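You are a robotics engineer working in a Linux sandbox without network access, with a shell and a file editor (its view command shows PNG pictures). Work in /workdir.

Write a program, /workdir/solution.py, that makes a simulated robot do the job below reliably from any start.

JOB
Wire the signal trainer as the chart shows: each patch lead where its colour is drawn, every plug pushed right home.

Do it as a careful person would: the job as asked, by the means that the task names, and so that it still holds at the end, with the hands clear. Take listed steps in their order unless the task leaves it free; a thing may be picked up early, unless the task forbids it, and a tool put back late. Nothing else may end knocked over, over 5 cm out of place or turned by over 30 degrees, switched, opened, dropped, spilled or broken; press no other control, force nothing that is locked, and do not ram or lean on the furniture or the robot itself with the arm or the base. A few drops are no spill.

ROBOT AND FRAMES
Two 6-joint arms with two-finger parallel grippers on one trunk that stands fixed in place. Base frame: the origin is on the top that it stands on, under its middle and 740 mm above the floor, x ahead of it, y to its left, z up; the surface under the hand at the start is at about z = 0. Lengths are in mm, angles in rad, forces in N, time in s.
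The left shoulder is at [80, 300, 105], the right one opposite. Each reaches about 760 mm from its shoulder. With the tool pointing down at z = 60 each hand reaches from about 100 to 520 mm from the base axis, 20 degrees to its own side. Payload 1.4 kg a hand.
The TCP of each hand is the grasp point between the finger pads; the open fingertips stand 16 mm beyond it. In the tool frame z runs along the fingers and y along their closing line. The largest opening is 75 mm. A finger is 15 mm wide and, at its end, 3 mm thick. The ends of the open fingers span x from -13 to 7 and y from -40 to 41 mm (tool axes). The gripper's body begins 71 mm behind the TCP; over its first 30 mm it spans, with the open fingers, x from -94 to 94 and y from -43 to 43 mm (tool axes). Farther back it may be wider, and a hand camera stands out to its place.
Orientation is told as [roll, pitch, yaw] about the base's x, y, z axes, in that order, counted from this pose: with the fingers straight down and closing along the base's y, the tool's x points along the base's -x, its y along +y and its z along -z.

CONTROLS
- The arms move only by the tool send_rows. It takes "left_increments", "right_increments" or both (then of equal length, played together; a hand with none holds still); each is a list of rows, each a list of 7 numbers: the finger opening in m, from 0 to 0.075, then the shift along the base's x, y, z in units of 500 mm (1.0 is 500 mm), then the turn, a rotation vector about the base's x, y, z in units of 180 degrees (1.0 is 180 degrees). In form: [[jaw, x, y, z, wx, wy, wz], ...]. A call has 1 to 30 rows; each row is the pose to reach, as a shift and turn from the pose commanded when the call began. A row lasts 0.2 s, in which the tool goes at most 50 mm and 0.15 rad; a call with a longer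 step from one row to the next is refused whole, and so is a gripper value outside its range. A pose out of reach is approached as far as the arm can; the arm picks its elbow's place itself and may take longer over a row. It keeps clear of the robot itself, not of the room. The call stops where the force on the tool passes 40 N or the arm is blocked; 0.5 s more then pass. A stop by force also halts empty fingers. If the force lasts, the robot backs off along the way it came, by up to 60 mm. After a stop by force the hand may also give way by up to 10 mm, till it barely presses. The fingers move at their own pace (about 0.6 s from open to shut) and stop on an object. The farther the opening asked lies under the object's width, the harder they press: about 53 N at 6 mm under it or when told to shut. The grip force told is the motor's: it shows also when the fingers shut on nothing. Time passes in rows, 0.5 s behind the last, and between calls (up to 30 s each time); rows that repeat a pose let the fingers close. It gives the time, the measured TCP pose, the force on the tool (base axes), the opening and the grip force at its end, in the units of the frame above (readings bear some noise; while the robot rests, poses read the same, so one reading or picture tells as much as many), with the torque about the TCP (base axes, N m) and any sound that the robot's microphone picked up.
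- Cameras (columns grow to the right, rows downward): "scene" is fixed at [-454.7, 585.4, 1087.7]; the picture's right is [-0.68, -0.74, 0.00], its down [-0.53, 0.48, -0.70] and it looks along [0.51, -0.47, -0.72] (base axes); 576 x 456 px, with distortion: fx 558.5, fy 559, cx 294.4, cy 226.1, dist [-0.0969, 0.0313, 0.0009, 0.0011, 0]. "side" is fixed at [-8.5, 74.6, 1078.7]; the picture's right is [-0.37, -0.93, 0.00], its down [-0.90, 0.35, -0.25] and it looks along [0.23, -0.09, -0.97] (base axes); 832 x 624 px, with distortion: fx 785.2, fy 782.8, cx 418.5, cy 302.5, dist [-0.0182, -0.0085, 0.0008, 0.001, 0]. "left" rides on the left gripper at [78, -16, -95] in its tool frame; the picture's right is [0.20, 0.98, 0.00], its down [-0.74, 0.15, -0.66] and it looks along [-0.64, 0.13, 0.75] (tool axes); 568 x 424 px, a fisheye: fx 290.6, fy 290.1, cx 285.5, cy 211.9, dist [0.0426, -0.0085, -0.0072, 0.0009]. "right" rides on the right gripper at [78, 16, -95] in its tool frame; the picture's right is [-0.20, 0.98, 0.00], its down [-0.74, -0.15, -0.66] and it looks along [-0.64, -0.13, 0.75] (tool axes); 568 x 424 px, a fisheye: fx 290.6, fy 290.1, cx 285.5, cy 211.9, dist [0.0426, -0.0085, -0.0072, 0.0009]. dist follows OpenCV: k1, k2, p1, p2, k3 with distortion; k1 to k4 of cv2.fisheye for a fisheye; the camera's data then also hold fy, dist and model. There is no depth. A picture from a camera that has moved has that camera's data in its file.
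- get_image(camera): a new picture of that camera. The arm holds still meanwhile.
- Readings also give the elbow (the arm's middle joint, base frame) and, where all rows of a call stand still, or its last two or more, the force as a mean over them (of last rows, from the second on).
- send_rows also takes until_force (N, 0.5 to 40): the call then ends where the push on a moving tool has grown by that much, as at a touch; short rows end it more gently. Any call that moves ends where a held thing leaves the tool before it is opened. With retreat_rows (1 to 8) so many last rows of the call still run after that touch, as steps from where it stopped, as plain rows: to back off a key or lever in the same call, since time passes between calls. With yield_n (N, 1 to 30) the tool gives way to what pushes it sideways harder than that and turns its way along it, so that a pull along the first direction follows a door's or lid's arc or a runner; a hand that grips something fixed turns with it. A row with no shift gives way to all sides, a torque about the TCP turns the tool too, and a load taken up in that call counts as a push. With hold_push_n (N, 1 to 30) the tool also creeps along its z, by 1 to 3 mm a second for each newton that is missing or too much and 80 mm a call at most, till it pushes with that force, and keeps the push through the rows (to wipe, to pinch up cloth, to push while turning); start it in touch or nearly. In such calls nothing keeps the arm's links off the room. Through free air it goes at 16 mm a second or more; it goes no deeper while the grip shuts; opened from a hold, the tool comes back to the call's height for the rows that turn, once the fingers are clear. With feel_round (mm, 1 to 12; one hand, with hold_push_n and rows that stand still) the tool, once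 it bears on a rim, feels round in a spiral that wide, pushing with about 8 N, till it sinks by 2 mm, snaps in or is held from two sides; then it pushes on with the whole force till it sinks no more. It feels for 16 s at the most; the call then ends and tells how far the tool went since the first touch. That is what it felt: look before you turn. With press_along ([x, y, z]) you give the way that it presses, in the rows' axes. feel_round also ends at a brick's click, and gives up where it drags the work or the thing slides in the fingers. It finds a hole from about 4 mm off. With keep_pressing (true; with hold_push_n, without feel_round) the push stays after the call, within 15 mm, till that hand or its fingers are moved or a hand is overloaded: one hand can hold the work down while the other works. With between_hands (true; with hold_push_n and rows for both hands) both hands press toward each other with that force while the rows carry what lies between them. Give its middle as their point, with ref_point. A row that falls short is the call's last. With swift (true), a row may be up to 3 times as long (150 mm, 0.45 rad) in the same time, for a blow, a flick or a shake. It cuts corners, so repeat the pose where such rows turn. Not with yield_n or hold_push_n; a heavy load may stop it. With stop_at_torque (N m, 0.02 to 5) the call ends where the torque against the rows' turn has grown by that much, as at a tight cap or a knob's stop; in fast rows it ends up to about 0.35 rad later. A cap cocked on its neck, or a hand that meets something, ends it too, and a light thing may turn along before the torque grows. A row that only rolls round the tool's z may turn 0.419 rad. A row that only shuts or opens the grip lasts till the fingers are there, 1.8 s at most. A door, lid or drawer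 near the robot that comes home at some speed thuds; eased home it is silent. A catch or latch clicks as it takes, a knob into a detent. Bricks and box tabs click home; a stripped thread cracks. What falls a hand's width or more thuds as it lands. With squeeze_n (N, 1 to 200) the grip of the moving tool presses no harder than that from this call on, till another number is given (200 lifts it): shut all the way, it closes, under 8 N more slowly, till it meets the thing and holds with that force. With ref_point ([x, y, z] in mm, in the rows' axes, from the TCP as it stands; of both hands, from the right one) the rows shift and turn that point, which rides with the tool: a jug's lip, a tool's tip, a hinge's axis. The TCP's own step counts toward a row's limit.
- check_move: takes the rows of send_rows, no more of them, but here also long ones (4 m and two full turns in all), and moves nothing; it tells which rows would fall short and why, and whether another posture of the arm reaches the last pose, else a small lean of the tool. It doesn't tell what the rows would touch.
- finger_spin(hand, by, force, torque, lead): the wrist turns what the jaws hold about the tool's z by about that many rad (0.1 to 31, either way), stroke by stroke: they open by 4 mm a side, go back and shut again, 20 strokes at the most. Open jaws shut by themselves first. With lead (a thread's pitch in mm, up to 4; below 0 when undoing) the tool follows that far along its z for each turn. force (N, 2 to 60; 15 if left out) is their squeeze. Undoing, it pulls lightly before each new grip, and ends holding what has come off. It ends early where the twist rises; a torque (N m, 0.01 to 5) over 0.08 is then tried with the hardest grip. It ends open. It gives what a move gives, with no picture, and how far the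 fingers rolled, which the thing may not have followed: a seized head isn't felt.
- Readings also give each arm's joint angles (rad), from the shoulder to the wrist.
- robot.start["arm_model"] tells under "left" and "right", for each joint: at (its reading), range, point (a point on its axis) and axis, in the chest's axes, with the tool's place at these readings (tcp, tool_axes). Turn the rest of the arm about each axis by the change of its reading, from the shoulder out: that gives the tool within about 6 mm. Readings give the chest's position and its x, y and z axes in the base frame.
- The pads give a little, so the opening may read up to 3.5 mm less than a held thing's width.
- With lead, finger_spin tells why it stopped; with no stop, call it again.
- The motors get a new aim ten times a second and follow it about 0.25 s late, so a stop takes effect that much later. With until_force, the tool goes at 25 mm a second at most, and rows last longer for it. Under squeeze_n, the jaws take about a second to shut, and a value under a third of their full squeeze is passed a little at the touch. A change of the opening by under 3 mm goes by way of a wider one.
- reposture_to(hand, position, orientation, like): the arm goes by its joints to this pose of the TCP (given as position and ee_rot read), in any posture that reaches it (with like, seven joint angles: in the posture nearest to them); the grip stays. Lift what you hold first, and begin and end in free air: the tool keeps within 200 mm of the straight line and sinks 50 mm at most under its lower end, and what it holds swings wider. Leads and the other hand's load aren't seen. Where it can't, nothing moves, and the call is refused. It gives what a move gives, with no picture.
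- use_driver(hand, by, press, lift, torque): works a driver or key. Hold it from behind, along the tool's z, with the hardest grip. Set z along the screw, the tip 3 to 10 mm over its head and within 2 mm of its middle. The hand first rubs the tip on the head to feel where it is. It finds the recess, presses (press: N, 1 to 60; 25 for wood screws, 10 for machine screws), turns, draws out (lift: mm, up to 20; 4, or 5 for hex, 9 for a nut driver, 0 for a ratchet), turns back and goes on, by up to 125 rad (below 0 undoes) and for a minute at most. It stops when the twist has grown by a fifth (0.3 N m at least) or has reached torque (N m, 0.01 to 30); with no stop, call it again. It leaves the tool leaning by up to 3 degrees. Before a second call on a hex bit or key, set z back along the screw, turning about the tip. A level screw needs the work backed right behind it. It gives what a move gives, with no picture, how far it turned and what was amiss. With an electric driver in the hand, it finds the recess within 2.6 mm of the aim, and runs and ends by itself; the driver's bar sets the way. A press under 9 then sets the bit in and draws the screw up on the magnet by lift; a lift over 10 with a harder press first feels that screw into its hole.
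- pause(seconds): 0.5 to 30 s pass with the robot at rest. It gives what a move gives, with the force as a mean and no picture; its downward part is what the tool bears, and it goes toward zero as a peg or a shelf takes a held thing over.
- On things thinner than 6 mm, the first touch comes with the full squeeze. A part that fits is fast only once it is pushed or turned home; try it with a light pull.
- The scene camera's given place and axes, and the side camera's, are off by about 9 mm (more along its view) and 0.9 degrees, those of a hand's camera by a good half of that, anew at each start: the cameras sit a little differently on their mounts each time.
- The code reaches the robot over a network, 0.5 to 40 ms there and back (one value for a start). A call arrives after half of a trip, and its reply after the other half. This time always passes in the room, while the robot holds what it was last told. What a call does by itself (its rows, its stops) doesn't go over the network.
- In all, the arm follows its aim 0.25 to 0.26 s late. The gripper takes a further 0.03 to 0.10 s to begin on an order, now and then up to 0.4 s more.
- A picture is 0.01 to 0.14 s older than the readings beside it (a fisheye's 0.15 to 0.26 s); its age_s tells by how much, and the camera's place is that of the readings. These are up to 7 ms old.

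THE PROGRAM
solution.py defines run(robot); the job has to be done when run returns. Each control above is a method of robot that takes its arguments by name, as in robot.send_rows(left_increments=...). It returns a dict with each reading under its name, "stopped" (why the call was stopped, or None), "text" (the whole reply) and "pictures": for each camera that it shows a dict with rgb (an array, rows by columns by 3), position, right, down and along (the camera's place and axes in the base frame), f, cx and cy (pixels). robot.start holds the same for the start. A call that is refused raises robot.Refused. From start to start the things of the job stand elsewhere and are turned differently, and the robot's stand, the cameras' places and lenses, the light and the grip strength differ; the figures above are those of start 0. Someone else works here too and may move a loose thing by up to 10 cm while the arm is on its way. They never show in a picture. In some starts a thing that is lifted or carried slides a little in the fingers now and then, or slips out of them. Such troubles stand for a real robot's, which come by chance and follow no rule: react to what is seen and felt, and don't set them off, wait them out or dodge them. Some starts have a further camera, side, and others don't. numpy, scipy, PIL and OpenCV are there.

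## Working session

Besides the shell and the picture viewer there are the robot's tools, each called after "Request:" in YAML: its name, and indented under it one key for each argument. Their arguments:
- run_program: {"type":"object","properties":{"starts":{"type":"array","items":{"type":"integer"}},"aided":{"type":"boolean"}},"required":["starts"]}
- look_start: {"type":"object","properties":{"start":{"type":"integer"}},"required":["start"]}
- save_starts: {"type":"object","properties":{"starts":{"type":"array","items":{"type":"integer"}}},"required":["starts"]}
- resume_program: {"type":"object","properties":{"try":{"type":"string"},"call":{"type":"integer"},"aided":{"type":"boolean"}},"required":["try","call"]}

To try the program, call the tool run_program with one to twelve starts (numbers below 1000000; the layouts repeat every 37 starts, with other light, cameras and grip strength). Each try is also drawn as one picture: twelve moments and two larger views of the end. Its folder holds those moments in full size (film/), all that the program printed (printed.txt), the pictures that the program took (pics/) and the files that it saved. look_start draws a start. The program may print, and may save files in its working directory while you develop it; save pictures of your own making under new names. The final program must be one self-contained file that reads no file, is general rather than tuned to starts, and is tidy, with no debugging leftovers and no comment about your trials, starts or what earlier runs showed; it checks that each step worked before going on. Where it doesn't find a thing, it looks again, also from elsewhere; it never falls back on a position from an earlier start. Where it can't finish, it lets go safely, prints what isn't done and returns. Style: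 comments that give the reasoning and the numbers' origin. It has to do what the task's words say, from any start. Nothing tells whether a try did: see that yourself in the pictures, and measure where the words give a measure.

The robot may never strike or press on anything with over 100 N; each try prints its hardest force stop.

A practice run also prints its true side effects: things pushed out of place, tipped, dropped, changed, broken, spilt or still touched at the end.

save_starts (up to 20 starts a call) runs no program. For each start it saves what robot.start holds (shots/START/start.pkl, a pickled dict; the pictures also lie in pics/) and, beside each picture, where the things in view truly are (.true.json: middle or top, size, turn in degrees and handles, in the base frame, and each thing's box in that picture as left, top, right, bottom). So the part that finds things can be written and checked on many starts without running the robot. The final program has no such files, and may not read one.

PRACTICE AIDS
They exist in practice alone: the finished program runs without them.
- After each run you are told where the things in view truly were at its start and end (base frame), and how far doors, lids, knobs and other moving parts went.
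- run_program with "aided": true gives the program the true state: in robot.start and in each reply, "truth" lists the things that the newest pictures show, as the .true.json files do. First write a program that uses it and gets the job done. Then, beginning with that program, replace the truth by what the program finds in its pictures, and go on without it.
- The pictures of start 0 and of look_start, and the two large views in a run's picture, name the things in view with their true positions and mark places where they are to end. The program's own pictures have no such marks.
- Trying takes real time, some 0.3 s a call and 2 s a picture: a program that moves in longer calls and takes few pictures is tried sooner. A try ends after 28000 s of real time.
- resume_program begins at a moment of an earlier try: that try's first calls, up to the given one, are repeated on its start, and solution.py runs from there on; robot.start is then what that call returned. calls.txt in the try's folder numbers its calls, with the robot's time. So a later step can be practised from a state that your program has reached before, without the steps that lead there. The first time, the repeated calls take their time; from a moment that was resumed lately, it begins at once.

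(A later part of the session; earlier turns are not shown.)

```bash
cd /workdir && cat src/e_bench.py
```

```text
# ---------------------------------------------------------------- what the hands must keep clear of

CHART_LEAN, CHART_HALF_WIDTH, CHART_HEIGHT = 30.5 * DEG, 214., 270.
PAD = np.array([1., 0., 11.])       # middle of the fingertips' pads, in the tool frame
PIN = TIP - HALF_BODY[0]
OPENINGS = 28., 20.                 # around a plug: with 8 mm to spare a side, or 4 mm in a crowd
GRIP_BACK = 5.                      # gripped so far behind its middle, a plug ends well between the pads


def held_plug(grip):
    """Middle and axes, in the tool frame, of a plug held at grip = (x, y, z, slant)."""
    return grip[..., :3], turn(1, grip[..., 3] - np.pi / 2)


def held_tip(grip):
    middle, axes = held_plug(grip)
    return middle + TIP * axes[..., 0]


def turned(grip, slant):
    """The grips after turning to these slants; the plug turns about a point 10 mm behind its middle."""
    return np.c_[grip[:3] + 10 * vec(np.sin(slant) - np.sin(grip[3]), 0, np.cos(slant) - np.cos(grip[3])), slant]


def finger_rear(z):
    return np.interp(-z, [-16, 35, 58], [-5, -48, -96])


def finger_shape(opening):
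    """One finger as measured from pictures: (level, front and rear, inner and outer face, xyz)."""
    z = np.linspace(16, -58, 11)[:, None]
    up = (16 - z) / 74
    x = np.c_[7 + 0 * z, finger_rear(z)]
    return np.stack([vec(x, opening / 2, z), vec(x, opening / 2 + 3 + np.c_[24 * up ** 1.5, 10 * up], z)], 2)


def past_fingers(eye, points, opening):
    """1 for points (tool frame) that the hand's camera sees past the nearer finger, 0 for others."""
    part = np.maximum((np.sign(eye[1]) * opening / 2 - points[..., 1]) / (eye[1] - points[..., 1]), 0)
    x, _, z = np.moveaxis(points + part[..., None] * (eye - points), -1, 0)
    return ramp(np.maximum(x - 7, z - 16), -1, 1)


def hand_spheres(opening, camera):
    """The hand as spheres (x, y, z, radius); their margin grows with the distance from the fingertips."""
    spheres = []
    for front, rear in finger_shape(opening)[:, :, 1]:
        ring, radius = [front, rear, rear * [1, -1, 1], front * [1, -1, 1], front], (16 - front[2]) / 12
        for a, b in zip(ring, ring[1:]):
            spheres += [(*point, radius) for point in np.linspace(a, b, int(norm(b - a) / (7 + 2 * radius)) + 2)[1:]]
    spheres += [(x, y, z, 14) for x in (-88, -44, 0) for y in (-38, 0, 38) for z in (-72, -95)]
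    spheres += [(-44, 0, -130, 40), (*camera + [4, 0, -5], 21)]
    spheres += [(x, camera[1] * x / 80, -101, 12) for x in (25, 45, 65)]
    return np.array(spheres)


def tip_drop(R, opening):
    """How far the lowest corner of the fingertips lies under the TCP."""
    return -(R[..., 2, :] @ vec(*combos([-5, 7], [-3 - opening / 2, 3 + opening / 2], 16)).T).min(-1)


def open_sight(view, margin=7):
    """1 where a hand camera's picture shows the room, 0 where it shows the hand or the lens's rim."""
    lens, hidden = view.at(*view.arm.camera()), np.zeros(view.rgb.shape[:2], np.uint8)
    for side in (1, -1):
        uv = lens.project(finger_shape(view.width) * [1, side, 1])
        for level in range(len(uv) - 1):
            cv2.fillConvexPoly(hidden, cv2.convexHull(uv[level:level + 2].reshape(-1, 2).astype(np.int32)), 1)
    rail = lens.project(vec(7, np.linspace(-70, 70, 9), -65))
    cv2.fillPoly(hidden, [np.vstack([rail, rail[::-1] + [0, 300]]).astype(np.int32)], 1)
    hidden[norm(np.indices(hidden.shape).T - view.centre[::-1]).T > 1.07 * view.focal[0]] = 1
    return 1 - cv2.dilate(hidden, np.ones((2 * margin + 1,) * 2)).astype(np.float32)


def box_distance(points, low, high):
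    over = np.maximum(low - points, points - high)
    return norm(np.maximum(over, 0)) + np.minimum(over.max(-1), 0)


def post_distance(points, xy, radius, top):
    return np.maximum(norm(points[..., :2] - xy) - radius, points[..., 2] - top)


class Tether:
    """The cable of a held plug, wound about the fingers as about a drum.

    It leaves them on the side away from the pin (`way`) and runs to `anchor`: the seated other
    plug if `fixed`, else where the rest of the lead lies.
    """
    LENGTH, DRUM = 320., 38.

    def __init__(self, arm, q, way, anchor, fixed):
        self.kin, self.anchor, self.fixed = arm.kin, anchor, fixed
        self.exit = np.pi * (way < 0)
        self.bearing = 0.
        wound = self.along(q[None])[1][0]
        self.bearing = wrap(wound) + q[0] - q[5] + self.exit

    def along(self, q):
        """The anchor's bearing, the winding and the spare length at postures (last axis but one)."""
        p, R = self.kin.forward(q)
        to = self.anchor - p - R @ [-25, 0, -25]
        bearings = np.unwrap(np.insert(bearing(to), 0, self.bearing, -1))[..., 1:]
        wound = bearings - (q[..., 0] - q[..., 5]) - self.exit
        flat = norm(to[..., :2]) + self.DRUM * np.maximum(abs(wound) - 70 * DEG, 0)
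        # The bends behind the two plugs take about 45 mm.
        return bearings, wound, self.LENGTH - 45 - np.hypot(flat, to[..., 2]) * self.fixed

    def after(self, q):
        moved = copy.copy(self)
        moved.bearing = self.along(q)[0][-1]
        return moved

    def cost(self, q):
        _, wound, spare = self.along(q)
        return (np.maximum(abs(wound) / (130 * DEG) - 1, 0) ** 2 * 3 + np.maximum(1 - spare / 80, 0) ** 2 * 5).max(-1)


Grasp = collections.namedtuple('Grasp', 'cost p R grip opening')


class Bench:
    """Where the trainer, the chart and the table's edges are, and which sockets are filled."""

    def __init__(self, arms):
        self.arms = arms
        self.t, self.yaw = np.zeros(3), 0.
        self.chart = None               # foot of the chart's face: (middle, yaw)
        self.edges = []                 # walls may stand at the table's edges
        self.seated = {}                # socket: colour
        self.twists = {}                # socket: bearing of a side of its plug, in the trainer's frame
        self.random, self.restless = np.random.default_rng(0), 0.

    def whim(self, n):
        """Random surcharges, so that what has failed is not tried the same way again."""
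        return self.restless * self.random.random(n)

    @property
    def R(self):
        return turn(2, self.yaw)

    def local(self, points):
        return (points - self.t) @ self.R

    def world(self, points):
        return points @ self.R.T + self.t

    def floor(self, points):
        """Height of the surface under points: the panel or the table."""
        return TOP * (box_distance(self.local(points) * [1, 1, 0] + UP, *CASE) < 0)

    def clearance(self, points, floor=0.):
        """Distance of points from everything above the `floor`, which is the table or the panel."""
        local = self.local(points)
        gaps = [post_distance(points, (0, 0), 55, 2000)]        # the pole of the cameras
        gaps += [box_distance(local, *CASE)] * (floor < TOP)
        gaps += [post_distance(local, xy, 12, TOP + 25) for xy in KNOBS]
        gaps += [post_distance(local, SOCKETS[i, :2], 8, TOP + 38) for i in self.seated]
        for arm in self.arms:
            gaps += [post_distance(points, arm.kin.base[:2], 50, 150),
                     box_distance(points - arm.kin.base, [-38, -102, -20], [38, 102, 15])]
        if self.chart is None:          # until it is found, it may stand anywhere behind the trainer
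            behind, half_width = local - [55, 0, 0], 330
        else:
            behind, half_width = (points - self.chart[0]) @ turn(2, self.chart[1]), CHART_HALF_WIDTH
        gaps += [behind @ [-np.cos(CHART_LEAN), 0, np.sin(CHART_LEAN)]]
        gaps[-1] = np.maximum.reduce([gaps[-1], abs(behind[..., 1]) - half_width, behind[..., 2] - CHART_HEIGHT])
        gaps += [edge[2] - points[..., :2] @ edge[:2] for edge in self.edges]
        return np.minimum.reduce(gaps)

    def shown(self, eye, points):
        """Whether points lie in the open, with nothing known between them and the eye."""
        way = points[:, None] + np.arange(0, 130, 8)[:, None] * unit(eye - points)[:, None]
        return (self.clearance(way).min(1) > 1) & (unit(eye - points)[:, 2] > .45)

    def thicket(self, points):
        """0 to 1: whether seated leads may arch up to these points; they stand 100 to 145 mm high."""
        beside = box_distance(self.local(points) * [1, 1, 0] + UP, *CASE)
        return bool(self.seated) * ramp(beside, 70, 30) * ramp(points[..., 2], 150, 120)

    def room(self, arm, q, opening, floor=None, grip=None):
        """Least clearance of the hand, and of a plug held at `grip`, at motor angles q.

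        The fingertips may touch the `floor`, if one is given.
        """
        spheres = hand_spheres(opening, arm.mount.t)
        if grip is not None:
            spheres = np.vstack([spheres, np.r_[held_tip(grip), 3], np.r_[(held_tip(grip) + grip[:3]) / 2, 7]])
        q = q + arm.bend(q)
        (p, R), joints = arm.kin.forward(q), arm.kin.joints(q)
        points = p[..., None, :] + spheres[:, :3] @ inv(R)
        # The motor of the wrist's second joint stands out from the wrist centre.
        motor = apply(turn(2, q[..., 0]) @ turn(1, arm.kin.plane(q)[1]), [70, 0, 0])[..., None, :]
        points = np.concatenate([points, joints[..., 3:, :], joints[..., 3:, :] + motor], -2)
        radii = np.r_[spheres[:, 3], 42, 45]
        height = points[..., 2] + (0 if floor is None else np.r_[ramp(spheres[:, 2], -30, 0) * 20, 0, 0] - floor)
        shoulder, upper = joints[..., :1, :], joints[..., 1:2, :] - joints[..., :1, :]
        along = np.clip(((points - shoulder) * upper).sum(-1) / (upper * upper).sum(-1), 0, 1)
        own_arm = norm(points - shoulder - along[..., None] * upper) - 45
        return (np.minimum.reduce([self.clearance(points, floor or 0), height, own_arm]) - radii).min(-1)

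    def cost(self, arm, q, opening, wanted=10., floor=None, tether=None):
        """Price of passing through the postures q (last axis but one): infinite if impossible."""
        margin = arm.kin.margin(q).min(-1)
        cost = np.full(margin.shape, np.inf)
        possible = margin > .035
        if possible.any():
            room = self.room(arm, q[possible], opening, floor).min(-1)
            cost[possible] = np.where(room < 0, np.inf, 2 * ramp(room, wanted, 0) ** 2
                                      + ramp(margin[possible], .2, .035) ** 2)
        return cost + (tether.cost(q) if tether else 0)

    # ------------------------------------------------------------ choosing poses

    def viewpoints(self, arm, target, distances, lowest, tilts=(-40, -25, -10, 5, 15)):
        """Postures in which the target shows just ahead of the fingers, and their prices."""
        side, tilt, distance = combos(bearing(arm.kin.base - target) + np.arange(-100, 101, 20) * DEG,
                                      np.array(tilts) * DEG, distances)
        R = tool_axes(side, tilt)
        p = target - apply(R, arm.mount.t + distance[:, None] * unit(vec(-.35, -arm.mount.t[1] / 200, 1)))
        q = arm.solve(p, R)
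        cost = self.cost(arm, q[:, None], arm.jaw, wanted=40) + np.where(p[:, 2] < lowest, np.inf, 0)
        return q, cost + ramp(-tilt, -.2, .7) ** 2 + 3 * self.thicket(p + R @ PAD)

    def straddles(self, arm, plug, opening, along, way, lean, roll, skew):
        """Poses of the open fingers about a plug, `along` mm ahead of its middle, and their prices."""
        pose = plug.pose
        R = turn(2, pose[3] + skew) @ turn(0, roll) @ tool_axes((way < 0) * np.pi, way * lean)
        # The fingertips go down to the floor, unless the plug hangs well above it.
        spot = pose[:3] + along * plug_axes(pose)[:, 0]
        height = max(plug.floor, spot[2] - 13) + tip_drop(R, 12)
        p = spot - R[:, :, 0] - R[:, :, 2] * ((spot[2] - R[:, 2, 0] - height) / R[:, 2, 2])[:, None]
        q = arm.solve(p[:, None] + np.array([0, 30])[:, None] * UP, R[:, None])
        tips = vec(*combos([-5, 1, 7], np.outer([-1, 1], np.linspace(min(10, opening / 2), opening / 2 + 4, 4)), 13))
        return p, R, (self.cost(arm, q, opening, floor=plug.floor) + self.whim(len(p))
                      + 25 * plug.clutter(p[:, None] + tips @ inv(R)).mean(1))

    def grasps(self, arm, plug, opening):
        """Ways to take a plug so that it can be turned upright, cheapest first.

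        The slant is the pin's angle from the fingers' direction toward the camera side. The
        hand leans over the plug's cable end if it can, so that little turning is left to do.
        """
        pose, wide = plug.pose, opening > 24
        way, lean, roll, skew = combos([1, -1], np.r_[-30:10:10, 10:41:5] * DEG, np.arange(-20, 21, 10) * DEG,
                                       np.array([-30, -15, 0, 15, 30] if wide else [0]) * DEG)
        p, R, cost = self.straddles(arm, plug, opening, -GRIP_BACK, way, lean, roll, skew)
        grip = np.c_[apply(inv(R), pose[:3] - p) * [1, 0, 1], way * (np.pi / 2 - pose[4] - lean)]
        cost += (ramp(abs(grip[:, 3]), 55 * DEG, 110 * DEG) * 4 + (roll / (13 * DEG)) ** 2
                 + (skew / (16 * DEG)) ** 2 + 1.5 * (not wide))
        cost[lean > np.where(way > 0, 31, 41) * DEG] = np.inf       # the fingers' sloping edge limits this
        return [Grasp(cost[i], p[i], R[i], grip[i], opening) for i in np.argsort(cost) if cost[i] < np.inf]

    def any_grasp(self, arm, plug):
        """The best way to get hold of a hemmed-in plug by its sleeve or its body."""
        way, lean, roll, skew = combos([1, -1], *[np.arange(-n, n + 1, 15) * DEG for n in (30, 30, 45)])
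        found = []
        for along, opening, surcharge in ((-19, 20, 1), (-19, 13, 2.5), (-7, 28, 0), (-7, 20, 1.5), (-7, 15, 4),
                                          (7, 28, .3), (7, 20, 1.8), (7, 15, 4)):
            p, R, cost = self.straddles(arm, plug, opening, along, way, lean, roll, skew)
            cost += surcharge + (lean / .6) ** 2 + (roll / .4) ** 2 + (skew * 20 / opening / .45) ** 2
            found.append(Grasp(cost.min(), p[cost.argmin()], R[cost.argmin()], None, opening))
        return min(found, key=lambda grasp: grasp.cost)

    def crowding(self, points, clutter, takers):
        """Price of leaving a plug on the points (last axis but one), for one of these arms to take it."""
        crowd = clutter(points[..., None, :] + 18 * heading(np.arange(4) * np.pi / 2)).mean((-1, -2))
        reach = np.min([abs(norm(points.mean(-2) - arm.kin.base) - 330) for arm in takers], 0)
        return 8 * ramp(self.clearance(points).min(-1), 65, 0) + 10 * crowd + 10 * ramp(reach, 110, 250)

    def clearings(self, arm, plug, grasp, anchor, takers):
        """Where to lay down a plug so that it is easy to take, as (price, p, R, its pose there)."""
        at = plug.pose[:3]
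        x, y, yaw = combos(np.arange(-240, 241, 20.), np.arange(-240, 241, 20.), np.arange(-60, 61, 30) * DEG)
        spots = at + vec(x, y, -plug.floor)
        along = spots[:, None] + np.array([-40, -15, 10, 35])[:, None] * heading(plug.pose[3] + yaw)[:, None]
        # The cable comes from the anchor and turns the plug round unless the pin points away from it.
        against = 1 - (unit(spots - anchor) * heading(plug.pose[3] + yaw)).sum(-1)
        cost = (self.crowding(along, plug.clutter, takers) + norm(spots - at) / 80 + abs(yaw)
                + against + 10 * ramp(norm(spots - anchor), 200, 280) + self.whim(len(spots)))
        best = np.argsort(np.where(norm(spots - at) > 30, cost, np.inf))[:150]
        p, R = spots[best] + apply(turn(2, yaw[best]), grasp.p - at), turn(2, yaw[best]) @ grasp.R
        cost = cost[best] + self.cost(arm, arm.solve(p, R)[:, None], grasp.opening, 20., 0.)
        found = []
        for i in np.argsort(cost)[:10]:
            laid = plug._replace(pose=np.r_[spots[best[i], :2], 6, plug.pose[3] + yaw[best[i]], 0, 0], floor=0., sure=False)
            then = min([again.cost for taker in takers for again in self.grasps(taker, laid, OPENINGS[0])[:1]] + [15])
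            found.append((cost[i] + then, p[i], R[i], laid))
        return sorted((way for way in found if way[0] < np.inf), key=lambda way: way[0])

    def open_spot(self, arm, socket, clutter, takers):
        """A free place on the table that an arm reaches, within a lead's length of a socket."""
        hole = self.world(SOCKETS[socket]) * [1, 1, 0]
        spots = hole + grid(-260, 261, -260, 261, 20.).reshape(-1, 3)
        around = spots[:, None] + 30 * heading(np.arange(6) * np.pi / 3) + 6 * UP
        return spots[np.argmin(self.crowding(around, clutter, takers) + self.crowding(around, clutter, [arm])
                               + 20 * ramp(norm(spots - hole), 190, 270) + self.whim(len(spots)))]

    def over(self, arm, spot, heights, near):
        """The easiest posture that holds the hand over a spot at one of these heights, the first preferred."""
        side, tilt, rank = combos(np.arange(12) * np.pi / 6, np.arange(-75, 76, 15) * DEG, np.arange(len(heights)))
        q = arm.solve(spot * [1, 1, 0] + np.array(heights)[rank, None] * UP, tool_axes(side, tilt))
        cost = self.cost(arm, q[:, None], 12, 30.) + 2 * rank + norm((q - near)[:, 3:])
        if cost.min() == np.inf:
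            raise Setback('the hand cannot be held over a free place')
        return q[cost.argmin()]

    def pivots(self, arm, grip, goal, near, tether):
        """Ways to turn a held plug to the slant `goal` against a wall of the trainer.

        The pin's tip creeps up the wall while the hand swings up and in: first till the plug is
        nearly upright, then tilting. Returns (price, direction of the push, p, R, grips) along it.
        """
        walls = ([(x, s * CASE[1, 1], -s * np.pi / 2) for s in (1, -1) for x in np.linspace(-112, 22, 6)]
                 + [(CASE[0, 0], y, 0.) for y in np.linspace(-126, 126, 9)])
        wall, skew, dip = combos(np.arange(len(walls)), np.array([-20, 0, 20]) * DEG, np.array([35, 42, 50]) * DEG)
        x, y, push = np.array(walls)[wall].T
        spot, push = self.world(vec(x, y, 0)), push + self.yaw + skew
        way, part = 1 if grip[3] > goal else -1, np.linspace(0, 1, 9)
        last = way * 10 * DEG - goal
        first = way * np.minimum(np.pi / 2 - dip - way * grip[3], way * last)
        R = tool_axes(push[:, None] + (way < 0) * np.pi, first[:, None] + ramp(part, .35, 1) * (last - first[:, None]))
        grips = turned(grip, grip[3] + part * (goal - grip[3]))
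        p = (spot - 2 * heading(push))[:, None] + (TOP - 22 + 9 * part)[:, None] * UP - apply(R, held_tip(grips))
        cost = (self.cost(arm, arm.solve(p[:, ::2], R[:, ::2]), 12, wanted=6, tether=tether) + (norm(spot - near) / 140) ** 2
                + abs(skew) * 2 + ramp(dip, 50 * DEG, 35 * DEG) ** 2 + self.whim(len(p)))
        return [(cost[i], heading(push[i]), p[i], R[i], grips) for i in np.argsort(cost)[:8] if cost[i] < np.inf]

    def insertions(self, arm, socket, slants, tether=None, sides=None, opening=18):
        """Ways to hold a plug upright over a socket, as (price, camera side, slant), cheapest first."""
        hole = self.world(SOCKETS[socket])
        side, slant = combos(bearing(arm.kin.base - hole) + np.arange(-120, 121, 10) * DEG if sides is None else sides, slants)
        R = tool_axes(side, -slant)
        p = hole - R @ PAD + TIP * UP
        q = arm.solve(p[:, None] + np.array([-PIN + 4, 25])[:, None] * UP, R[:, None])
        cost = (self.cost(arm, q, opening, 15., tether=tether) + ((slant - 21 * DEG) / (12 * DEG)) ** 2
                + .1 * q[:, 0, 5] ** 2 + self.whim(len(p)))
        return [(cost[i], side[i], slant[i]) for i in np.argsort(cost) if cost[i] < np.inf]

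    def slant_for(self, arm, socket):
        """The best slant for an arm at a socket, such that 5 degrees more or less will do as well; or None."""
        ways = self.insertions(arm, socket, np.arange(5, 36, 5) * DEG)
        slants = {round(slant / DEG) for _, _, slant in ways}
        return next((slant for _, _, slant in ways if {round(slant / DEG) + d for d in (-5, 5)} <= slants), None)


def panel_white(views):
    """A camera's colour cast, from the brighter half of the white panel (views in its frame)."""
    spots = grid(-110, 25, -130, 130, 5., TOP)
    paper = np.concatenate([sample(v.rgb, v.project(spots)) for v in views]).reshape(-1, 3).astype(float)
    paper = np.median(paper[paper.sum(1) >= np.median(paper.sum(1))], 0) + 1
    return paper / paper.mean()


def find_edges(views):
    """Straight ends of the table's green top near the trainer, as (nx, ny, offset) in its frame."""
    spots = grid(-480, 421, -520, 521, 5.)
    table, seen = np.zeros((2,) + spots.shape[:2], bool)
    for view in views:
        rgb = smooth(sample(view.rgb, view.project(spots)) / panel_white([view]), .7)
        shows = rgb.min(-1) > 0
        green = norm(rgb / (rgb.sum(-1, keepdims=True) + 1e-9) - TABLE_HUE) < .025
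        table |= ndimage.binary_opening(green, np.ones((7, 7)))
        seen |= shows
    edges = []
    for side in (0, np.pi / 2, -np.pi / 2) if table.sum() > 2000 else ():
        normals = heading(side + np.arange(-15, 15.1, .5) * DEG)
        reach = np.sort(spots[table] @ normals.T, 0)
        i = reach[-150:].var(0).argmin()        # the true edge has most of the table right along it
        beyond = spots @ normals[i] - reach[-60, i]
        if (seen & (beyond > 20) & (beyond < 30)).sum() > 200:
            edges.append((*normals[i, :2], reach[-60, i]))
    return edges
```

```bash
cd /workdir && cat src/f_chart.py src/g_setup.py
```

```text
# ---------------------------------------------------------------- the chart

# The chart draws the panel 1.153 times its size. Spots on it are told (up the face, to the left)
# from the middle of the drawing, which is 160 mm above the table.
DOTS = SOCKETS[:, :2] * 1.153 + [37, 0]
CHART_MIDDLE = 160.
# The chart's inks, as parts of the paper's brightness.
INKS = {'red': (.9, .25, .25), 'yellow': (1.1, .9, .27), 'blue': (.27, .45, .9),
        'green': (.23, .58, .33), 'white': (1.1, 1.1, 1.1), 'black': (.24, .24, .25)}


def on_chart(pose, spots):
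    """Base-frame points of spots, for poses of the chart: middle (3), yaw, lean, roll."""
    face = vec(0, spots[..., 1], spots[..., 0])
    points = face.reshape(-1, 3) @ inv(plug_axes(pose)) + pose[..., None, :3]
    return points.reshape(pose.shape[:-1] + face.shape)


def circle(radius, n):
    return radius * heading((np.arange(n) + .5) * 2 * np.pi / n)[:, :2]


def find_chart(bench, view):
    """The chart's pose in one view, from the pattern of its dots, and their mean contrast."""
    ink = np.dstack([smooth(np.log(view.rgb.min(-1) + np.float32(10)), .8), view.sight])

    def score(poses, blur):
        # Every dot has a dark or coloured rim that ends 9 mm from its middle.
        n = 5 if blur > 2.5 else 10
        spots = DOTS[:, None, None] + np.array([circle(7.5 - blur, n), circle(10 + blur, n)])
        values = sample(ink, view.project(on_chart(poses, spots)))
        contrast = np.clip(values[..., 1, :, 0] - values[..., 0, :, 0], 0, .6).mean(-1)
        return ((contrast * (values[..., 1].min((-1, -2)) > .9)).mean(-1)
                - .01 * (((poses[:, 4:] - [CHART_LEAN, 0]) / [.06, .03]) ** 2).sum(-1))
    x, y, z, yaw = combos(np.arange(130, 330, 8.), np.arange(-130, 131, 5.), CHART_MIDDLE + np.arange(-12, 13, 6),
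                          np.array([-12, -4, 4, 12]) * DEG)
    poses = np.c_[bench.world(vec(x, y, z)), vec(bench.yaw + yaw, CHART_LEAN, 0)]
    rough = np.concatenate([score(part, 3.) for part in np.array_split(poses, 8)])
    fits = np.array([optimise(score, poses[i], [8, 4, 6, .07, .04, .02], rounds=20, size=300)
                     for i in np.argsort(-rough)[:4]])
    return fits[score(fits, .7).argmax()], score(fits, .7).max()


def chart_foot(sights):
    """Middle and yaw of the foot of the chart's face, as fits (pose, view) pairs together."""
    def pose(x):
        return np.r_[x, CHART_LEAN, 0]
    x = least_squares(lambda x: np.concatenate([
        (view.project(on_chart(pose(x), DOTS)) - view.project(on_chart(seen, DOTS))).ravel()
        for seen, view in sights]), sights[0][0][:4], x_scale=[1, 1, 1, .01]).x
    return on_chart(pose(x), np.array([-x[2] / np.cos(CHART_LEAN), 0])), x[3]


def read_chart(sights):
    """{colour: (socket, socket)} as drawn, or None unless every lead is plain to read."""
    step, corner = 1.5, np.array([-70., -180.])
    spots, sheets = grid(corner[0], 65, corner[1], 180, step)[..., :2], []
    for pose, view in sights:
        uv = view.project(on_chart(pose, spots))
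        sheet, seen = sample(view.rgb.astype(np.float32), uv), sample(view.sight, uv) > .9
        paper = smooth(cv2.morphologyEx(smooth(sheet, 1), cv2.MORPH_CLOSE, np.ones((19, 19))), 3)
        sheets.append(np.ma.array(sheet / (paper + 1), mask=np.dstack([~seen] * 3)))
    sheet = np.ma.median(np.ma.stack(sheets), 0).filled(9).astype(np.float32)

    def colours(spots):
        return sample(sheet, ((spots - corner) / step)[..., ::-1])

    def match(spots, ink):
        return ramp(norm(colours(spots) - ink), .5, .2).mean(-1)
    if colours(DOTS[:, None] + circle(6, 6)).max() > 2:     # a dot shows in no view
        return None
    lines = DOTS[:, None, None] + np.linspace(.2, .8, 13)[:, None] * (DOTS - DOTS[:, None])[:, :, None]
    wiring = {}
    for colour, ink in INKS.items():
        # A plug fills its dot to the middle, where a free socket is drawn with a dark hole.
        dots = np.minimum(match(DOTS[:, None] + circle(1, 3), ink), match(DOTS[:, None] + circle(4.5, 6), ink))
        pairs = np.triu(np.minimum.outer(dots, dots) * (1 + match(lines, ink)), 1)
        second, best = np.argsort(pairs, None)[-2:]
        DBG.read.append((round(pairs.flat[best], 2), round(pairs.flat[second], 2)))  #DBG
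        if pairs.flat[best] < .6 or pairs.flat[second] > .75 * pairs.flat[best]:
            return None
        wiring[colour] = tuple(int(i) for i in np.unravel_index(best, pairs.shape))
    return wiring if len({i for pair in wiring.values() for i in pair}) == 2 * len(wiring) else None


# ---------------------------------------------------------------- getting to know the place

class Setback(Exception):
    """A step did not work; the job goes on with a new look."""


class Workplace:
    """The arms, what they know of the bench, and their ways through free air."""

    def __init__(self, robot):
        self.robot = robot
        self.arms = [Arm(robot, hand) for hand in ('left', 'right')]
        self.bench = Bench(self.arms)
        self.workers = []               # arms that reach the trainer
        self.active = None
        self.wiring = None

    def look(self, arm):
        view = arm.look()
        view.sight = open_sight(view)
        DBG.look(self, view)  #DBG
        return view

    def lifted(self, arm, q, height, inward):
        """Motor angles from q straight up to `height`, then `inward` mm toward the arm's base."""
        p, R = arm.place(q)
        top = vec(p[0], p[1], max(p[2], height))
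        way = np.vstack([np.linspace(p, top, int((top[2] - p[2]) / 20) + 2),
                         top + inward * heading(bearing(arm.kin.base - p))])
        way = arm.solve(way, R)
        # High up the wrist cannot keep the tool's tilt; it stays at its limit.
        return np.clip(way, arm.kin.range[:, 0] + .03, arm.kin.range[:, 1] - .03)

    def travel(self, arm, goal, lowest=0., hold=1, again=True):
        """Up, across and down to the motor angles `goal`, on the lowest way that is clear."""
        if self.active not in (None, arm):
            self.park(self.active)
        self.active = arm
        line = np.linspace(arm.pose[0], arm.place(goal)[0], 12)
        if norm(line[-1] - line[0]) > 50 and self.bench.floor(line).any():
            lowest = max(lowest, 135)   # over the arches of the cables
        ways = []
        for inward in (0, 70, 140):
            for height in (lowest, 110, 140, 170, 210):
                up, down = (self.lifted(arm, q, max(height, lowest), inward) for q in (arm.q, goal))
                path = np.vstack([up, np.linspace(up[-1], down[-1], 24), down[::-1], goal])
                room = self.bench.room(arm, path, max(arm.jaw, 12), 0., arm.held)
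                spare = (room - np.minimum(12, np.linspace(room[0], room[-1], len(room)) - 3)).min()
                if arm.tether:
                    spare = min(spare, arm.tether.along(path)[2].min() / 3 - 3)
                ways.append((min(spare, 0), -len(ways), np.vstack([up[1:], down[::-1], goal])))
                if spare >= 0:
                    break
            if spare >= 0:
                break
        spare, _, path = max(ways, key=lambda way: way[:2])
        DBG.say('travel', arm.hand, 'way', len(ways), 'spare', round(spare), 'to', arm.place(goal)[0])  #DBG
        if spare < -10:
            raise Setback('no clear way for the %s arm' % arm.hand)
        stopped = arm.follow(path, hold=hold)
        DBG.strain(self, arm)  #DBG
        if stopped and 'held thing' in stopped and arm.width > 9.5 and again:   # the plug only settled in the grip
            self.travel(arm, goal, lowest, hold, again=False)
        elif stopped or abs(arm.q - goal).max() > .12:
            raise Setback('the %s arm was held up on its way' % arm.hand)

    def park(self, arm):
        """Folds an arm back over its own side of the table."""
        self.active = arm
        for yaw, lean in ((.15, -.45), (.6, -.3), (.15, -.2)):
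            with contextlib.suppress(Setback):
                self.travel(arm, np.array([yaw * np.sign(arm.kin.base[1]), lean, 1.85, 1.15, np.pi / 2, 0]), 170)
                break
        self.active = None

    def look_at(self, arm, target, distances=(190, 230), lowest=120., unlike=(), near=None, **options):
        """A picture of the target from a direction unlike that of the given views, in a posture
        near the given one; None if it is out of reach."""
        q, cost = self.bench.viewpoints(arm, target, distances, lowest, **options)
        p, R = arm.place(q)
        cost += .15 * norm(q - arm.q) if near is None else .6 * norm(q - near)
        for view in unlike:
            cost += 3 * ramp(norm(unit(p + R @ arm.mount.t - target) - unit(view.t - target)), .55, 0)
        for i in np.argsort(cost)[:3]:
            with contextlib.suppress(Setback):
                if cost[i] < np.inf:
                    self.travel(arm, q[i], lowest, hold=2)
                    view = self.look(arm)
                    view.target = target
                    return view
        return None

    # ------------------------------------------------------------ trainer and arms

    def find_trainer(self):
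        """Roughly, from the fixed cameras; if the arms hide it, again with the arms folded back."""
        pictures = {k: v for k, v in self.robot.start['pictures'].items() if k in ('scene', 'side')}
        for _ in range(2):
            views = [View(picture) for picture in pictures.values()]
            fits = [search_panel(view, (120, 640, -760, 560), 2., np.arange(-40, 41, 1.5) * DEG) for view in views]
            score, x, y, yaw = max(fits)
            if score > 4.5:             # of 14 sockets; clutter reaches about 3
                self.bench.t, self.bench.yaw = vec(x, y, 0), yaw
                self.bench.edges = find_edges([view.within(vec(x, y, 0), turn(2, yaw))
                                               for view, (score, x, y, yaw) in zip(views, fits) if score > 4.5])
                return
            self.bench.t = vec(900, 0, 0)
            for arm in self.arms:
                self.park(arm)
            pictures = {k: self.robot.get_image(camera=k)['pictures'][k] for k in pictures}
        raise Setback('the trainer was not found')

    def calibrate(self, sightings):
        """Fits the arms' errors and the trainer's place to the sockets seen in many views."""
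        bench, n = self.bench, len(SPREAD)
        arms = [arm for arm in self.arms if any(view.arm is arm for view, _ in sightings)]
        data = []
        for arm in arms:
            views, found = zip(*[s for s in sightings if s[0].arm is arm])
            data.append((np.array([v.q for v in views]), np.array([v.lag for v in views]),
                         np.repeat(np.arange(len(views)), [len(f) for f in found]),
                         SOCKETS[[i for f in found for i in f]], np.array([uv for f in found for uv in f.values()])))

        def misfits(x):
            for k, (arm, (q, lag, index, sockets, pixels)) in enumerate(zip(arms, data)):
                errors = USUAL + SPREAD * x[3 + n * k:][:n]
                (p, R), (t, M) = arm.place(q, lag, errors), arm.camera(errors)
                points = sockets @ turn(2, x[2]).T + vec(x[0], x[1], 0)
                yield arm.mount.lens(apply(inv(R @ M)[index], points - (p + R @ t)[index])) - pixels
        x = np.concatenate([bench.t[:2], [bench.yaw]] + [(arm.errors - USUAL) / SPREAD for arm in arms])
        # The sockets of one view share its error, so each counts as if it were 2 px uncertain.
        x = least_squares(lambda x: np.r_[np.vstack(list(misfits(x))).ravel() / 2, x[3:]], x,
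                          x_scale=np.r_[10, 10, .03, np.ones(len(x) - 3)]).x
        bench.t, bench.yaw = vec(x[0], x[1], 0), x[2]
        for k, arm in enumerate(arms):
            arm.errors = USUAL + SPREAD * x[3 + n * k:][:n]
        return np.concatenate([np.sqrt(np.bincount(d[2], norm(e) ** 2) / np.bincount(d[2]))
                               for d, e in zip(data, misfits(x))])

    def refreshed(self, view):
        """A view placed anew by the latest calibration."""
        placed = view.arm.view(view.picture, view.q, view.lag)
        placed.sight, placed.width = view.sight, view.width
        return placed

    def tour(self):
        """Looks at the panel from postures as unlike as possible; returns the views."""
        bench, sightings, views = self.bench, [], []
        self.workers = [arm for arm in self.arms if norm(bench.world(CASE.mean(0)) - arm.kin.base) < 560]
        for arm in sorted(self.workers, key=lambda arm: norm(bench.t - arm.kin.base)):
            visited, good, arm.jaw = [], 0, 4.     # shut fingers hide least
            while good < 10 and len(visited) < 18:
                # The first view keeps well away, as the trainer's place may be 40 mm off until then.
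                options = [bench.viewpoints(arm, bench.world(vec(x, y, TOP)), (170, 210, 250), 120 if good > 2 else 165)
                           for x in (-70, -20) for y in (-60, 0, 60)]
                q, cost = (np.concatenate(part) for part in zip(*options))
                if visited:
                    cost -= 5 * norm((q[:, None] - visited) * [1.5, 1, 1, 1, 1.3, .6]).min(1) * min(1, .3 + .25 * good)
                if cost.min() == np.inf:
                    break
                visited.append(q[cost.argmin()])
                try:
                    self.travel(arm, visited[-1], 140, hold=2)
                except Setback:
                    continue
                views.append(self.look(arm))
                found = find_collars(views[-1].within(bench.t, bench.R), 40 if good > 2 else 110)
                DBG.say('tour', arm.hand, len(found))  #DBG
                if len(found) >= 6:
                    good += 1
                    sightings.append((views[-1], found))
                    errors = self.calibrate(sightings)
            if good < 6:
                self.workers.remove(arm)
        if not self.workers:
            raise Setback('the hand cameras did not get to see the panel')
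        DBG.say('calibrated', errors, bench.t, bench.yaw / DEG, [a.errors * np.r_[[1e3] * 18, 1, 1, 1, [1e3] * 5] for a in self.workers])  #DBG
        placed = [resect(self.refreshed(view).within(bench.t, bench.R), SOCKETS[list(found)],
                         np.array(list(found.values())), .7, 4., .015) for view, found in sightings]
        for arm in self.workers:
            arm.white = panel_white([view for view in placed if view.arm is arm])
        self.print = Print(placed)
        return [self.refreshed(view) for view in views]

    def study_chart(self):
        """Looks at the chart from several sides, until two views place it and it is plain to read."""
        bench, views, sights = self.bench, [], []
        for attempt in range(10):
            target = bench.world(vec(190, (0, 60, -60)[attempt % 3], CHART_MIDDLE - 15))
            arm = self.active if self.active in self.workers and attempt < 5 else self.workers[attempt % len(self.workers)]
            view = self.look_at(arm, target, (260, 300, 340), 150, unlike=views, tilts=(-75, -60, -45))
            if view:
                views.append(view)
                pose, contrast = find_chart(bench, view)
                DBG.say('chart', contrast)  #DBG
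                if contrast > .38:      # a true fit gives 0.4 to 0.6
                    sights.append((pose, view))
            self.wiring = read_chart(sights) if len(sights) > (attempt < 5) else None
            if self.wiring:
                bench.chart = chart_foot(sights)
                DBG.say('chart', bench.local(bench.chart[0]), (bench.chart[1] - bench.yaw) / DEG, self.wiring)  #DBG
                return
        raise Setback('the chart could not be read')
```

```bash
cd /workdir && sed -n 1,300p src/h_job.py
```

```text
# ---------------------------------------------------------------- the job

Sighting = collections.namedtuple('Sighting', 'quality pose sure floor clutter')
Plan = collections.namedtuple('Plan', 'cost arm plug grasp tether socket slant')


def upright(grip, slack=0.):
    """Whether a plug is held so that its pin shows and the hand can set it upright over the panel."""
    return 6 * DEG - slack < grip[3] < 36 * DEG + slack


def holding(arm):
    """Whether the fingers hold a plug's body: 12 mm across its sides, 16 across its corners."""
    return 9.5 < arm.width < 16.8


class Job(Workplace):

    def __init__(self, robot):
        super().__init__(robot)
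        self.seen = {}                  # colour: poses in which its loose plugs were last seen
        self.hints = {}                 # colour: where to search first
        self.failures = collections.Counter()

    # ------------------------------------------------------------ finding a plug

    def in_reach_of_lead(self, colour, points):
        """Whether a loose plug can lie at these points, given where the lead's other end is."""
        seated = [SOCKETS[i] for i in self.wiring[colour] if i in self.bench.seated]
        middle, reach = (seated[0], Tether.LENGTH) if seated else (CASE.mean(0), 480)
        return norm(self.bench.local(points) - middle) < reach

    def plugs_in(self, view, colour, earlier=None):
        """The loose plugs of a colour in this view, the plainest first.

        A plug that is not plainly flat is only placed for sure with an earlier view from elsewhere.
        """
        bench, (x, y), starts = self.bench, np.round(view.t[:2]), []
        sights = [(v, colour_layers(v, colour) * np.dstack([v.sight] + [v.sight * 0 + 1] * 3)) for v in (view, earlier) if v]
        for floor in (0., TOP):
            spots = grid(x - 330, x + 330, y - 330, y + 330, 1., floor + 6)
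            filled = smooth(sample(sights[0][1], view.project(spots))[..., 0], 3)
            middles = spots[::3, ::3][(filled[::3, ::3] > .6) & (smooth(filled, 15)[::3, ::3] < .7)]
            middles = middles[(bench.floor(middles) == floor) & self.in_reach_of_lead(colour, middles)]
            middles = middles[bench.shown(view.t, middles)]
            starts += [(start, floor) for start in (plug_candidates(*sights[0], middles) if len(middles) else ())]
        found, clutter = [], Clutter(bench, [v for v, _ in sights])
        for start, floor in starts:
            pose, quality = fit_plug(sights[:1], start, floor, .05)
            sure = quality > .76 and floor == 0
            if not sure:
                pose, quality = max([(pose, quality), fit_plug(sights[:1], pose, floor, .7)], key=lambda fit: fit[1])
            if not sure and earlier and quality > .35:
                # It may hang higher up on the same line of sight.
                ray = view.t - pose[:3]
                both = max((fit_plug(sights, pose + np.r_[lift * ray / ray[2], 0, 0, 0], floor, 1.) for lift in (0, 8, 20)),
                           key=lambda fit: fit[1])
                if both[1] > max(.5 if floor else .4, .7 * quality):
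                    (pose, quality), sure = both, True
            # On the panel, seated plugs, cables and print can pass for a lying plug in any one view.
            if floor == 0 or (bench.shown(view.t, pose[None, :3])[0] and (sure or not earlier)
                              and quality > (.68 if colour == 'white' else .52)):
                found.append(Sighting(quality, pose, sure, floor, clutter))
        found.sort(key=lambda plug: .3 * (plug.floor > 0 and not plug.sure) - plug.quality - .1 * plug.sure)
        found = [plug for i, plug in enumerate(found) if all(norm(plug.pose[:3] - o.pose[:3]) > 11.5 for o in found[:i])]
        DBG.plugs(self, view, colour, found)  #DBG
        # Plugs fit by 0.5 to 0.9; cables, print and shadows stay under 0.45.
        return [plug for plug in found if plug.quality > (.42 if plug.sure else .48)]

    def outlooks(self, spots):
        """Postures all over the bench, as (arm, motor angles, price, how well each spot shows)."""
        bench = self.bench
        targets = bench.world(grid(-250, 71, -300, 301, 80.).reshape(-1, 3))
        for arm in self.workers:
            lens = arm.mount.at(*arm.camera())
            lens.arm, lens.width = arm, 4.
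            sight = cv2.erode(open_sight(lens), np.ones((41, 41)), borderValue=0)
            for target in targets[[norm(spots - target).min() < 70 for target in targets]]:
                q, cost = bench.viewpoints(arm, target, (210, 260), 135, tilts=(-30, -15, 0, 15))
                for i in np.argsort(cost + 2 * bench.random.random(len(q)))[:3]:
                    if cost[i] < np.inf:
                        p, R = arm.place(q[i])
                        eye = p + R @ lens.t
                        shows = sample(sight, lens.project((spots - p) @ R)) * ramp(norm(spots - eye), 380, 260)
                        shows[shows > 0] *= bench.shown(eye, spots[shows > 0])
                        yield arm, q[i], cost[i], shows

    def search(self, colour):
        """Yields the plugs seen in one view after another, each showing the most that has not been seen yet."""
        bench = self.bench
        spots = bench.world(grid(-400, 260, -420, 421, 16.).reshape(-1, 3))
        spots[:, 2] = bench.floor(spots) + 6
        spots = spots[self.in_reach_of_lead(colour, spots) & (bench.clearance(spots) > 3)]
        # Likely places are where the plug was last known to be, and near the trainer.
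        unseen = ((.15 + ramp(norm(spots - self.hints.get(colour, bench.t)), 200, 0))
                  * (1 + 2 * ramp(box_distance(bench.local(spots), *CASE), 120, 0)))
        outlooks = list(self.outlooks(spots))
        for _ in range(min(12, len(outlooks))):
            arm, q, _, shows = outlooks.pop(np.argmax([
                shows @ unseen / (1 + .15 * cost + .1 * norm(q - arm.q) + .3 * (arm is not self.active))
                for arm, q, cost, shows in outlooks]))
            arm.jaw = 4.
            with contextlib.suppress(Setback):
                self.travel(arm, q, 135, hold=2)
                view = self.look(arm)
                unseen *= 1 - .85 * shows
                yield self.plugs_in(view, colour)

    def plan(self, colour, loyalty):
        """The cheapest way to take one of the plugs seen, turn it and bring it over a socket, or None.

        A change of arms is priced at `loyalty`.
        """
        bench, plugs, plans = self.bench, self.seen[colour], []
        # The nearer free socket comes first, so that the lead's other end is not dragged along.
        socket, other = sorted(self.wiring[colour], key=lambda i: (
            i in bench.seated, norm(bench.world(SOCKETS[i]) - plugs[0].pose[:3])))
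        fixed = other in bench.seated
        for arm in self.workers:
            for _, _, slant in bench.insertions(arm, socket, np.arange(10, 31, 5) * DEG)[:1]:
                for plug in [plug for plug in plugs[:2] if plug.floor <= plugs[0].floor]:
                    at = plug.pose[:3]
                    anchor = bench.world(SOCKETS[other]) + 45 * UP if fixed else at - 120 * heading(plug.pose[3])
                    # Of two plugs, the one on the socket's side leaves the other uncovered.
                    covers = max(unit(o.pose[:3] - at) @ unit(bench.world(SOCKETS[socket]) - at) for o in plugs)
                    extra = (1.5 * ramp(covers, 0, .4) + loyalty * (arm is not self.active)
                             + 12 * ramp(plug.quality, .7, .4))
                    grasps = sorted((grasp for opening in OPENINGS for grasp in bench.grasps(arm, plug, opening)),
                                    key=lambda grasp: grasp.cost)
                    for way in (1, -1):
                        for grasp in [grasp for grasp in grasps if grasp.grip[3] * way > 0][:1]:
                            if plans and grasp.cost + extra > min(plan.cost for plan in plans):
                                continue
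                            tether = Tether(arm, arm.solve(grasp.p, grasp.R), way, anchor, fixed)
                            for pivot, _, p, R, _ in bench.pivots(arm, grasp.grip, slant, at, tether)[:1]:
                                insertion = bench.insertions(arm, socket, [slant], tether.after(arm.solve(p, R)))[0][0]
                                plans.append(Plan(extra + grasp.cost + pivot + insertion, arm, plug, grasp, tether, socket, slant))
        DBG.say('plans', *['%s %s %.1f/%.1f' % (p.arm.hand, 'MP'[int(p.grasp.grip[3] > 0)], p.grasp.cost, p.cost) for p in plans])  #DBG
        return min(plans, key=lambda plan: plan.cost, default=None)

    def approach(self, colour):
        """Finds a loose plug and looks at it from close by till its pose is sure.

        Returns the plug and the plan for it, if there is one.
        """
        views, search = [], filter(None, self.search(colour))
        for attempt in range(12):
            if not self.seen.get(colour):
                self.seen[colour], views = next(search, None), []
            if not self.seen[colour]:
                raise Setback('no loose %s plug was found' % colour)
            plan = self.plan(colour, 3. if views else .4)
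            plug = plan.plug if plan else self.seen[colour][0]
            at = plug.pose[:3]
            arm = plan.arm if plan else min(self.workers, key=lambda arm: norm(at - arm.kin.base))
            views = [view for view in views if view.arm is arm and norm(view.target - at) < 60]
            if views and (plug.sure or len(views) > 2):
                self.hints[colour] = at
                return plug, plan
            arm.jaw = OPENINGS[0]
            view = self.look_at(arm, at, (150, 170, 200), plug.floor + 45, unlike=views,
                                near=plan and arm.solve(plan.grasp.p, plan.grasp.R))
            self.seen[colour] = self.plugs_in(view, colour, views[-1] if views else None) if view else []
            views += [view] if view else []
        raise Setback('the %s plug does not stay where it was seen' % colour)

    # ------------------------------------------------------------ taking and turning it

    def hover(self, arm, plug, grasp):
        """Brings the open fingers over a plug and looks once more.

        Returns the grasp, moved with the plug, or None if the plug is not there any more.
        """
        bench, (_, p, R, _, arm.jaw) = self.bench, grasp
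        # The way down passes the trainer's edge, so it keeps aside if that is near.
        aside = np.vstack([0 * UP, 7 * heading(np.arange(8) * np.pi / 4)])
        room = bench.room(arm, arm.solve(p + aside[:, None] + np.array([[30], [50]]) * UP, R), arm.jaw, plug.floor)
        self.travel(arm, arm.solve(p + 30 * UP + aside[np.argmax(np.minimum(room.min(1), 9) - norm(aside) / 20)], R), hold=2)
        view = self.look(arm)
        layers = colour_layers(view, self.colour)

        def fit(x, blur):
            poses = plug.pose + x @ np.eye(6)[[0, 1, 3]]
            return plug_fit(view, layers, poses[:, :3], plug_axes(poses), blur,
                            lambda points: sample(view.sight, view.project(points)))

        def score(x, blur):
            support, length = fit(x, blur)
            return support - .2 * length - ((x / [3, 3, .15]) ** 2).sum(1)
        x = optimise(score, np.zeros(3), [3, 3, .15])
        quality = np.divide(*np.add(fit(x[None], 1.5), [[0], [10]]))[0]
        DBG.say('over it', x * [1, 1, 1 / DEG], 'q %.2f of %.2f' % (quality, plug.quality))  #DBG
        DBG.box(view, plug.pose + x @ np.eye(6)[[0, 1, 3]], 'over')  #DBG
        if quality < .5 * plug.quality or norm(x[:2]) > 8 or abs(x[2]) > 20 * DEG:
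            return None
        at, swing = plug.pose[:3], turn(2, x[2])
        moved = grasp._replace(p=at + vec(x[0], x[1], 0) + swing @ (p - at), R=swing @ R)
        q = arm.solve(moved.p, moved.R)
        return moved if arm.kin.margin(q) > .02 and bench.room(arm, q, arm.jaw, plug.floor) > -2 else grasp

    def lower(self, arm, plug, grasp):
        """Lowers the open fingers about a plug, till their tips are on the floor if it lies there."""
        _, p, R, _, opening = grasp
        touch = p + (tip_drop(R, opening) - tip_drop(R, 12)) * UP
        arm.follow(np.vstack([arm.straight(touch + 17 * UP, R), arm.solve(touch + 7 * UP, R)]), step=7)
        DBG.say('down', arm.pose[0] - touch, arm.force)  #DBG
        if (arm.pose[0] - touch)[2] < 17:
            arm.glide(touch - 8 * UP * (p[2] - tip_drop(R, 12) < plug.floor + 4), R, step=7)
            DBG.say('down', arm.pose[0] - touch, arm.force)  #DBG
        if (arm.pose[0] - touch)[2] > 5.5:
            raise Setback('the fingers came down on something')

    def relocate(self, colour, plug):
        """Takes a hemmed-in plug as it can be had and lays it down in the open."""
        bench, at, options = self.bench, plug.pose[:3], []
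        seated = [i for i in self.wiring[colour] if i in bench.seated]
        anchor = bench.world(SOCKETS[seated[0]]) if seated else at - 120 * heading(plug.pose[3])
        for arm in self.workers:
            grasp = bench.any_grasp(arm, plug)
            for price, *way in bench.clearings(arm, plug, grasp, anchor)[:1] if grasp.cost < np.inf else ():
                options.append((2 * grasp.cost + price + 2 * (arm is not self.active), arm, grasp, *way))
        if not options:
            raise Setback('the %s plug lies where the hands cannot get at it' % colour)
        price, arm, grasp, p, R, laid = min(options, key=lambda option: option[0])
        DBG.say('== MOVE', colour, arm.hand, 'cost', grasp.cost, price, 'at', bench.local(at), 'to', bench.local(laid.pose[:3]), 'open', grasp.opening, 'along', (grasp.p + grasp.R @ PAD - at) @ plug_axes(plug.pose)[:, 0])  #DBG
        self.seen[colour] = [plug._replace(sure=False)]
        grasp = self.hover(arm, plug, grasp) or self.failures[colour] % 2 and grasp
        if not grasp:
            return
        self.lower(arm, plug, grasp)
        arm.play([arm.q], touching=True, hold=0)
        arm.grip(0., squeeze_n=25)
        arm.glide(grasp.p + 20 * UP, grasp.R, step=10)
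        DBG.say('got', arm.width, arm.squeeze)  #DBG
        if arm.width < 1.5:
            raise Setback('the fingers missed the plug')
        self.travel(arm, arm.solve(p + 18 * UP, R), 45)
        arm.glide(p + 2 * UP, R, step=7)
        self.let_go(arm)
        self.seen[colour] = [laid]

    def take(self, arm, plug, grasp):
        """Grips a lying plug so lightly that it can still be turned between the pads."""
        self.seen[self.colour] = [other._replace(sure=False) for other in self.seen[self.colour] if other is not plug]
        self.lower(arm, plug, grasp)
        # At 14.5 mm the plug cannot stand on its edge. The shoulder then takes the load off the tips.
        arm.grip(14.5, squeeze_n=200)
        ease, eased = np.array([0, -.5, 0, 0, 0, 0]) * PLAY, 0
        arm.send([arm.q + ease], touching=True)
        for _ in range(8):
            arm.grip(0., squeeze_n=4)
            DBG.say('gripped', arm.pose[0] - grasp.p, arm.width, arm.squeeze)  #DBG
            if arm.squeeze > 9 and arm.width > 9:   # a grip can be made harder but not lighter
                arm.grip(14.8, squeeze_n=200)
            elif arm.width > 12.5 and eased < 3:    # the fingertips still rub on the table
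                arm.send([arm.q + arm.lag + ease], touching=True)
                eased += 1
            else:
                break
        arm.held, self.taken = grasp.grip, grasp
        arm.glide(grasp.p + 30 * UP, grasp.R, hold=2)
        if arm.squeeze > 10 or not holding(arm):
            raise Setback('the plug was not gripped by its body')
        DBG.grip(self, arm)  #DBG

    def pivot(self, arm, goal):
        """Pushes the pin against a wall of the trainer while the hand swings over it.

        Returns whether the hand went as it should with the pin on the wall.
        """
        for _, push, p, R, grips in self.bench.pivots(arm, arm.held, goal, arm.pose[0], arm.tether)[:1]:
            before = p[0] - 12 * push
            self.travel(arm, arm.solve(before, R[0]), 75)
            if abs(arm.pose[0][2] - before[2]) > 2.5:
                arm.glide(before, R[0], step=5)
            q, tips, lag, leads = arm.solve(p, R), held_tip(grips), arm.lag, []
            for change in np.diff(q, axis=0, prepend=[arm.q]):
                lag = np.where(abs(change) > .003, PLAY * np.sign(change), lag)
                leads.append(lag)
            # The plug turns at 1 to 7 N. The push starts low and grows by what the hand is left
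            # behind, at 4 mm a newton in the soft wrist.
            force = 1.
            for stage in [(0, 1, 2), (3, 4), (5, 6), (7,)] + [(8,)] * 7:
                arm.play([arm.pushing(p[i], R[i], force * push, tips[i]) + leads[i] for i in stage], step=6, touching=True)
                i = stage[-1]
                short = p[i] + R[i] @ PAD - arm.pose[0] - arm.pose[1] @ PAD
                DBG.say('pivot', i, force, 'short', short @ push, short[2], arm.width, arm.squeeze)  #DBG
                if arm.reply['stopped'] or i == 8 and short @ push < 2 or force > 9:
                    break
                force = max(force + min(2., .2 * short @ push), 0.)
            arm.held = turned(arm.held, [goal + np.sign(arm.held[3] - goal) * np.clip(short @ push, -6, 15) / 40])[0]
            self.stand_back(arm, push)
            DBG.say('pivoted at', self.bench.local(p[-1]), 'wound, spare', np.array(arm.tether.along(arm.q[None]))[1:, 0] / [DEG, 1])  #DBG
            return abs(short @ push) < 5
        raise Setback('no wall is in reach to turn the plug against')

    def stand_back(self, arm, push):
        """Leaves the wall and, if there is room, tips the hand till the plug shows against the table."""
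```

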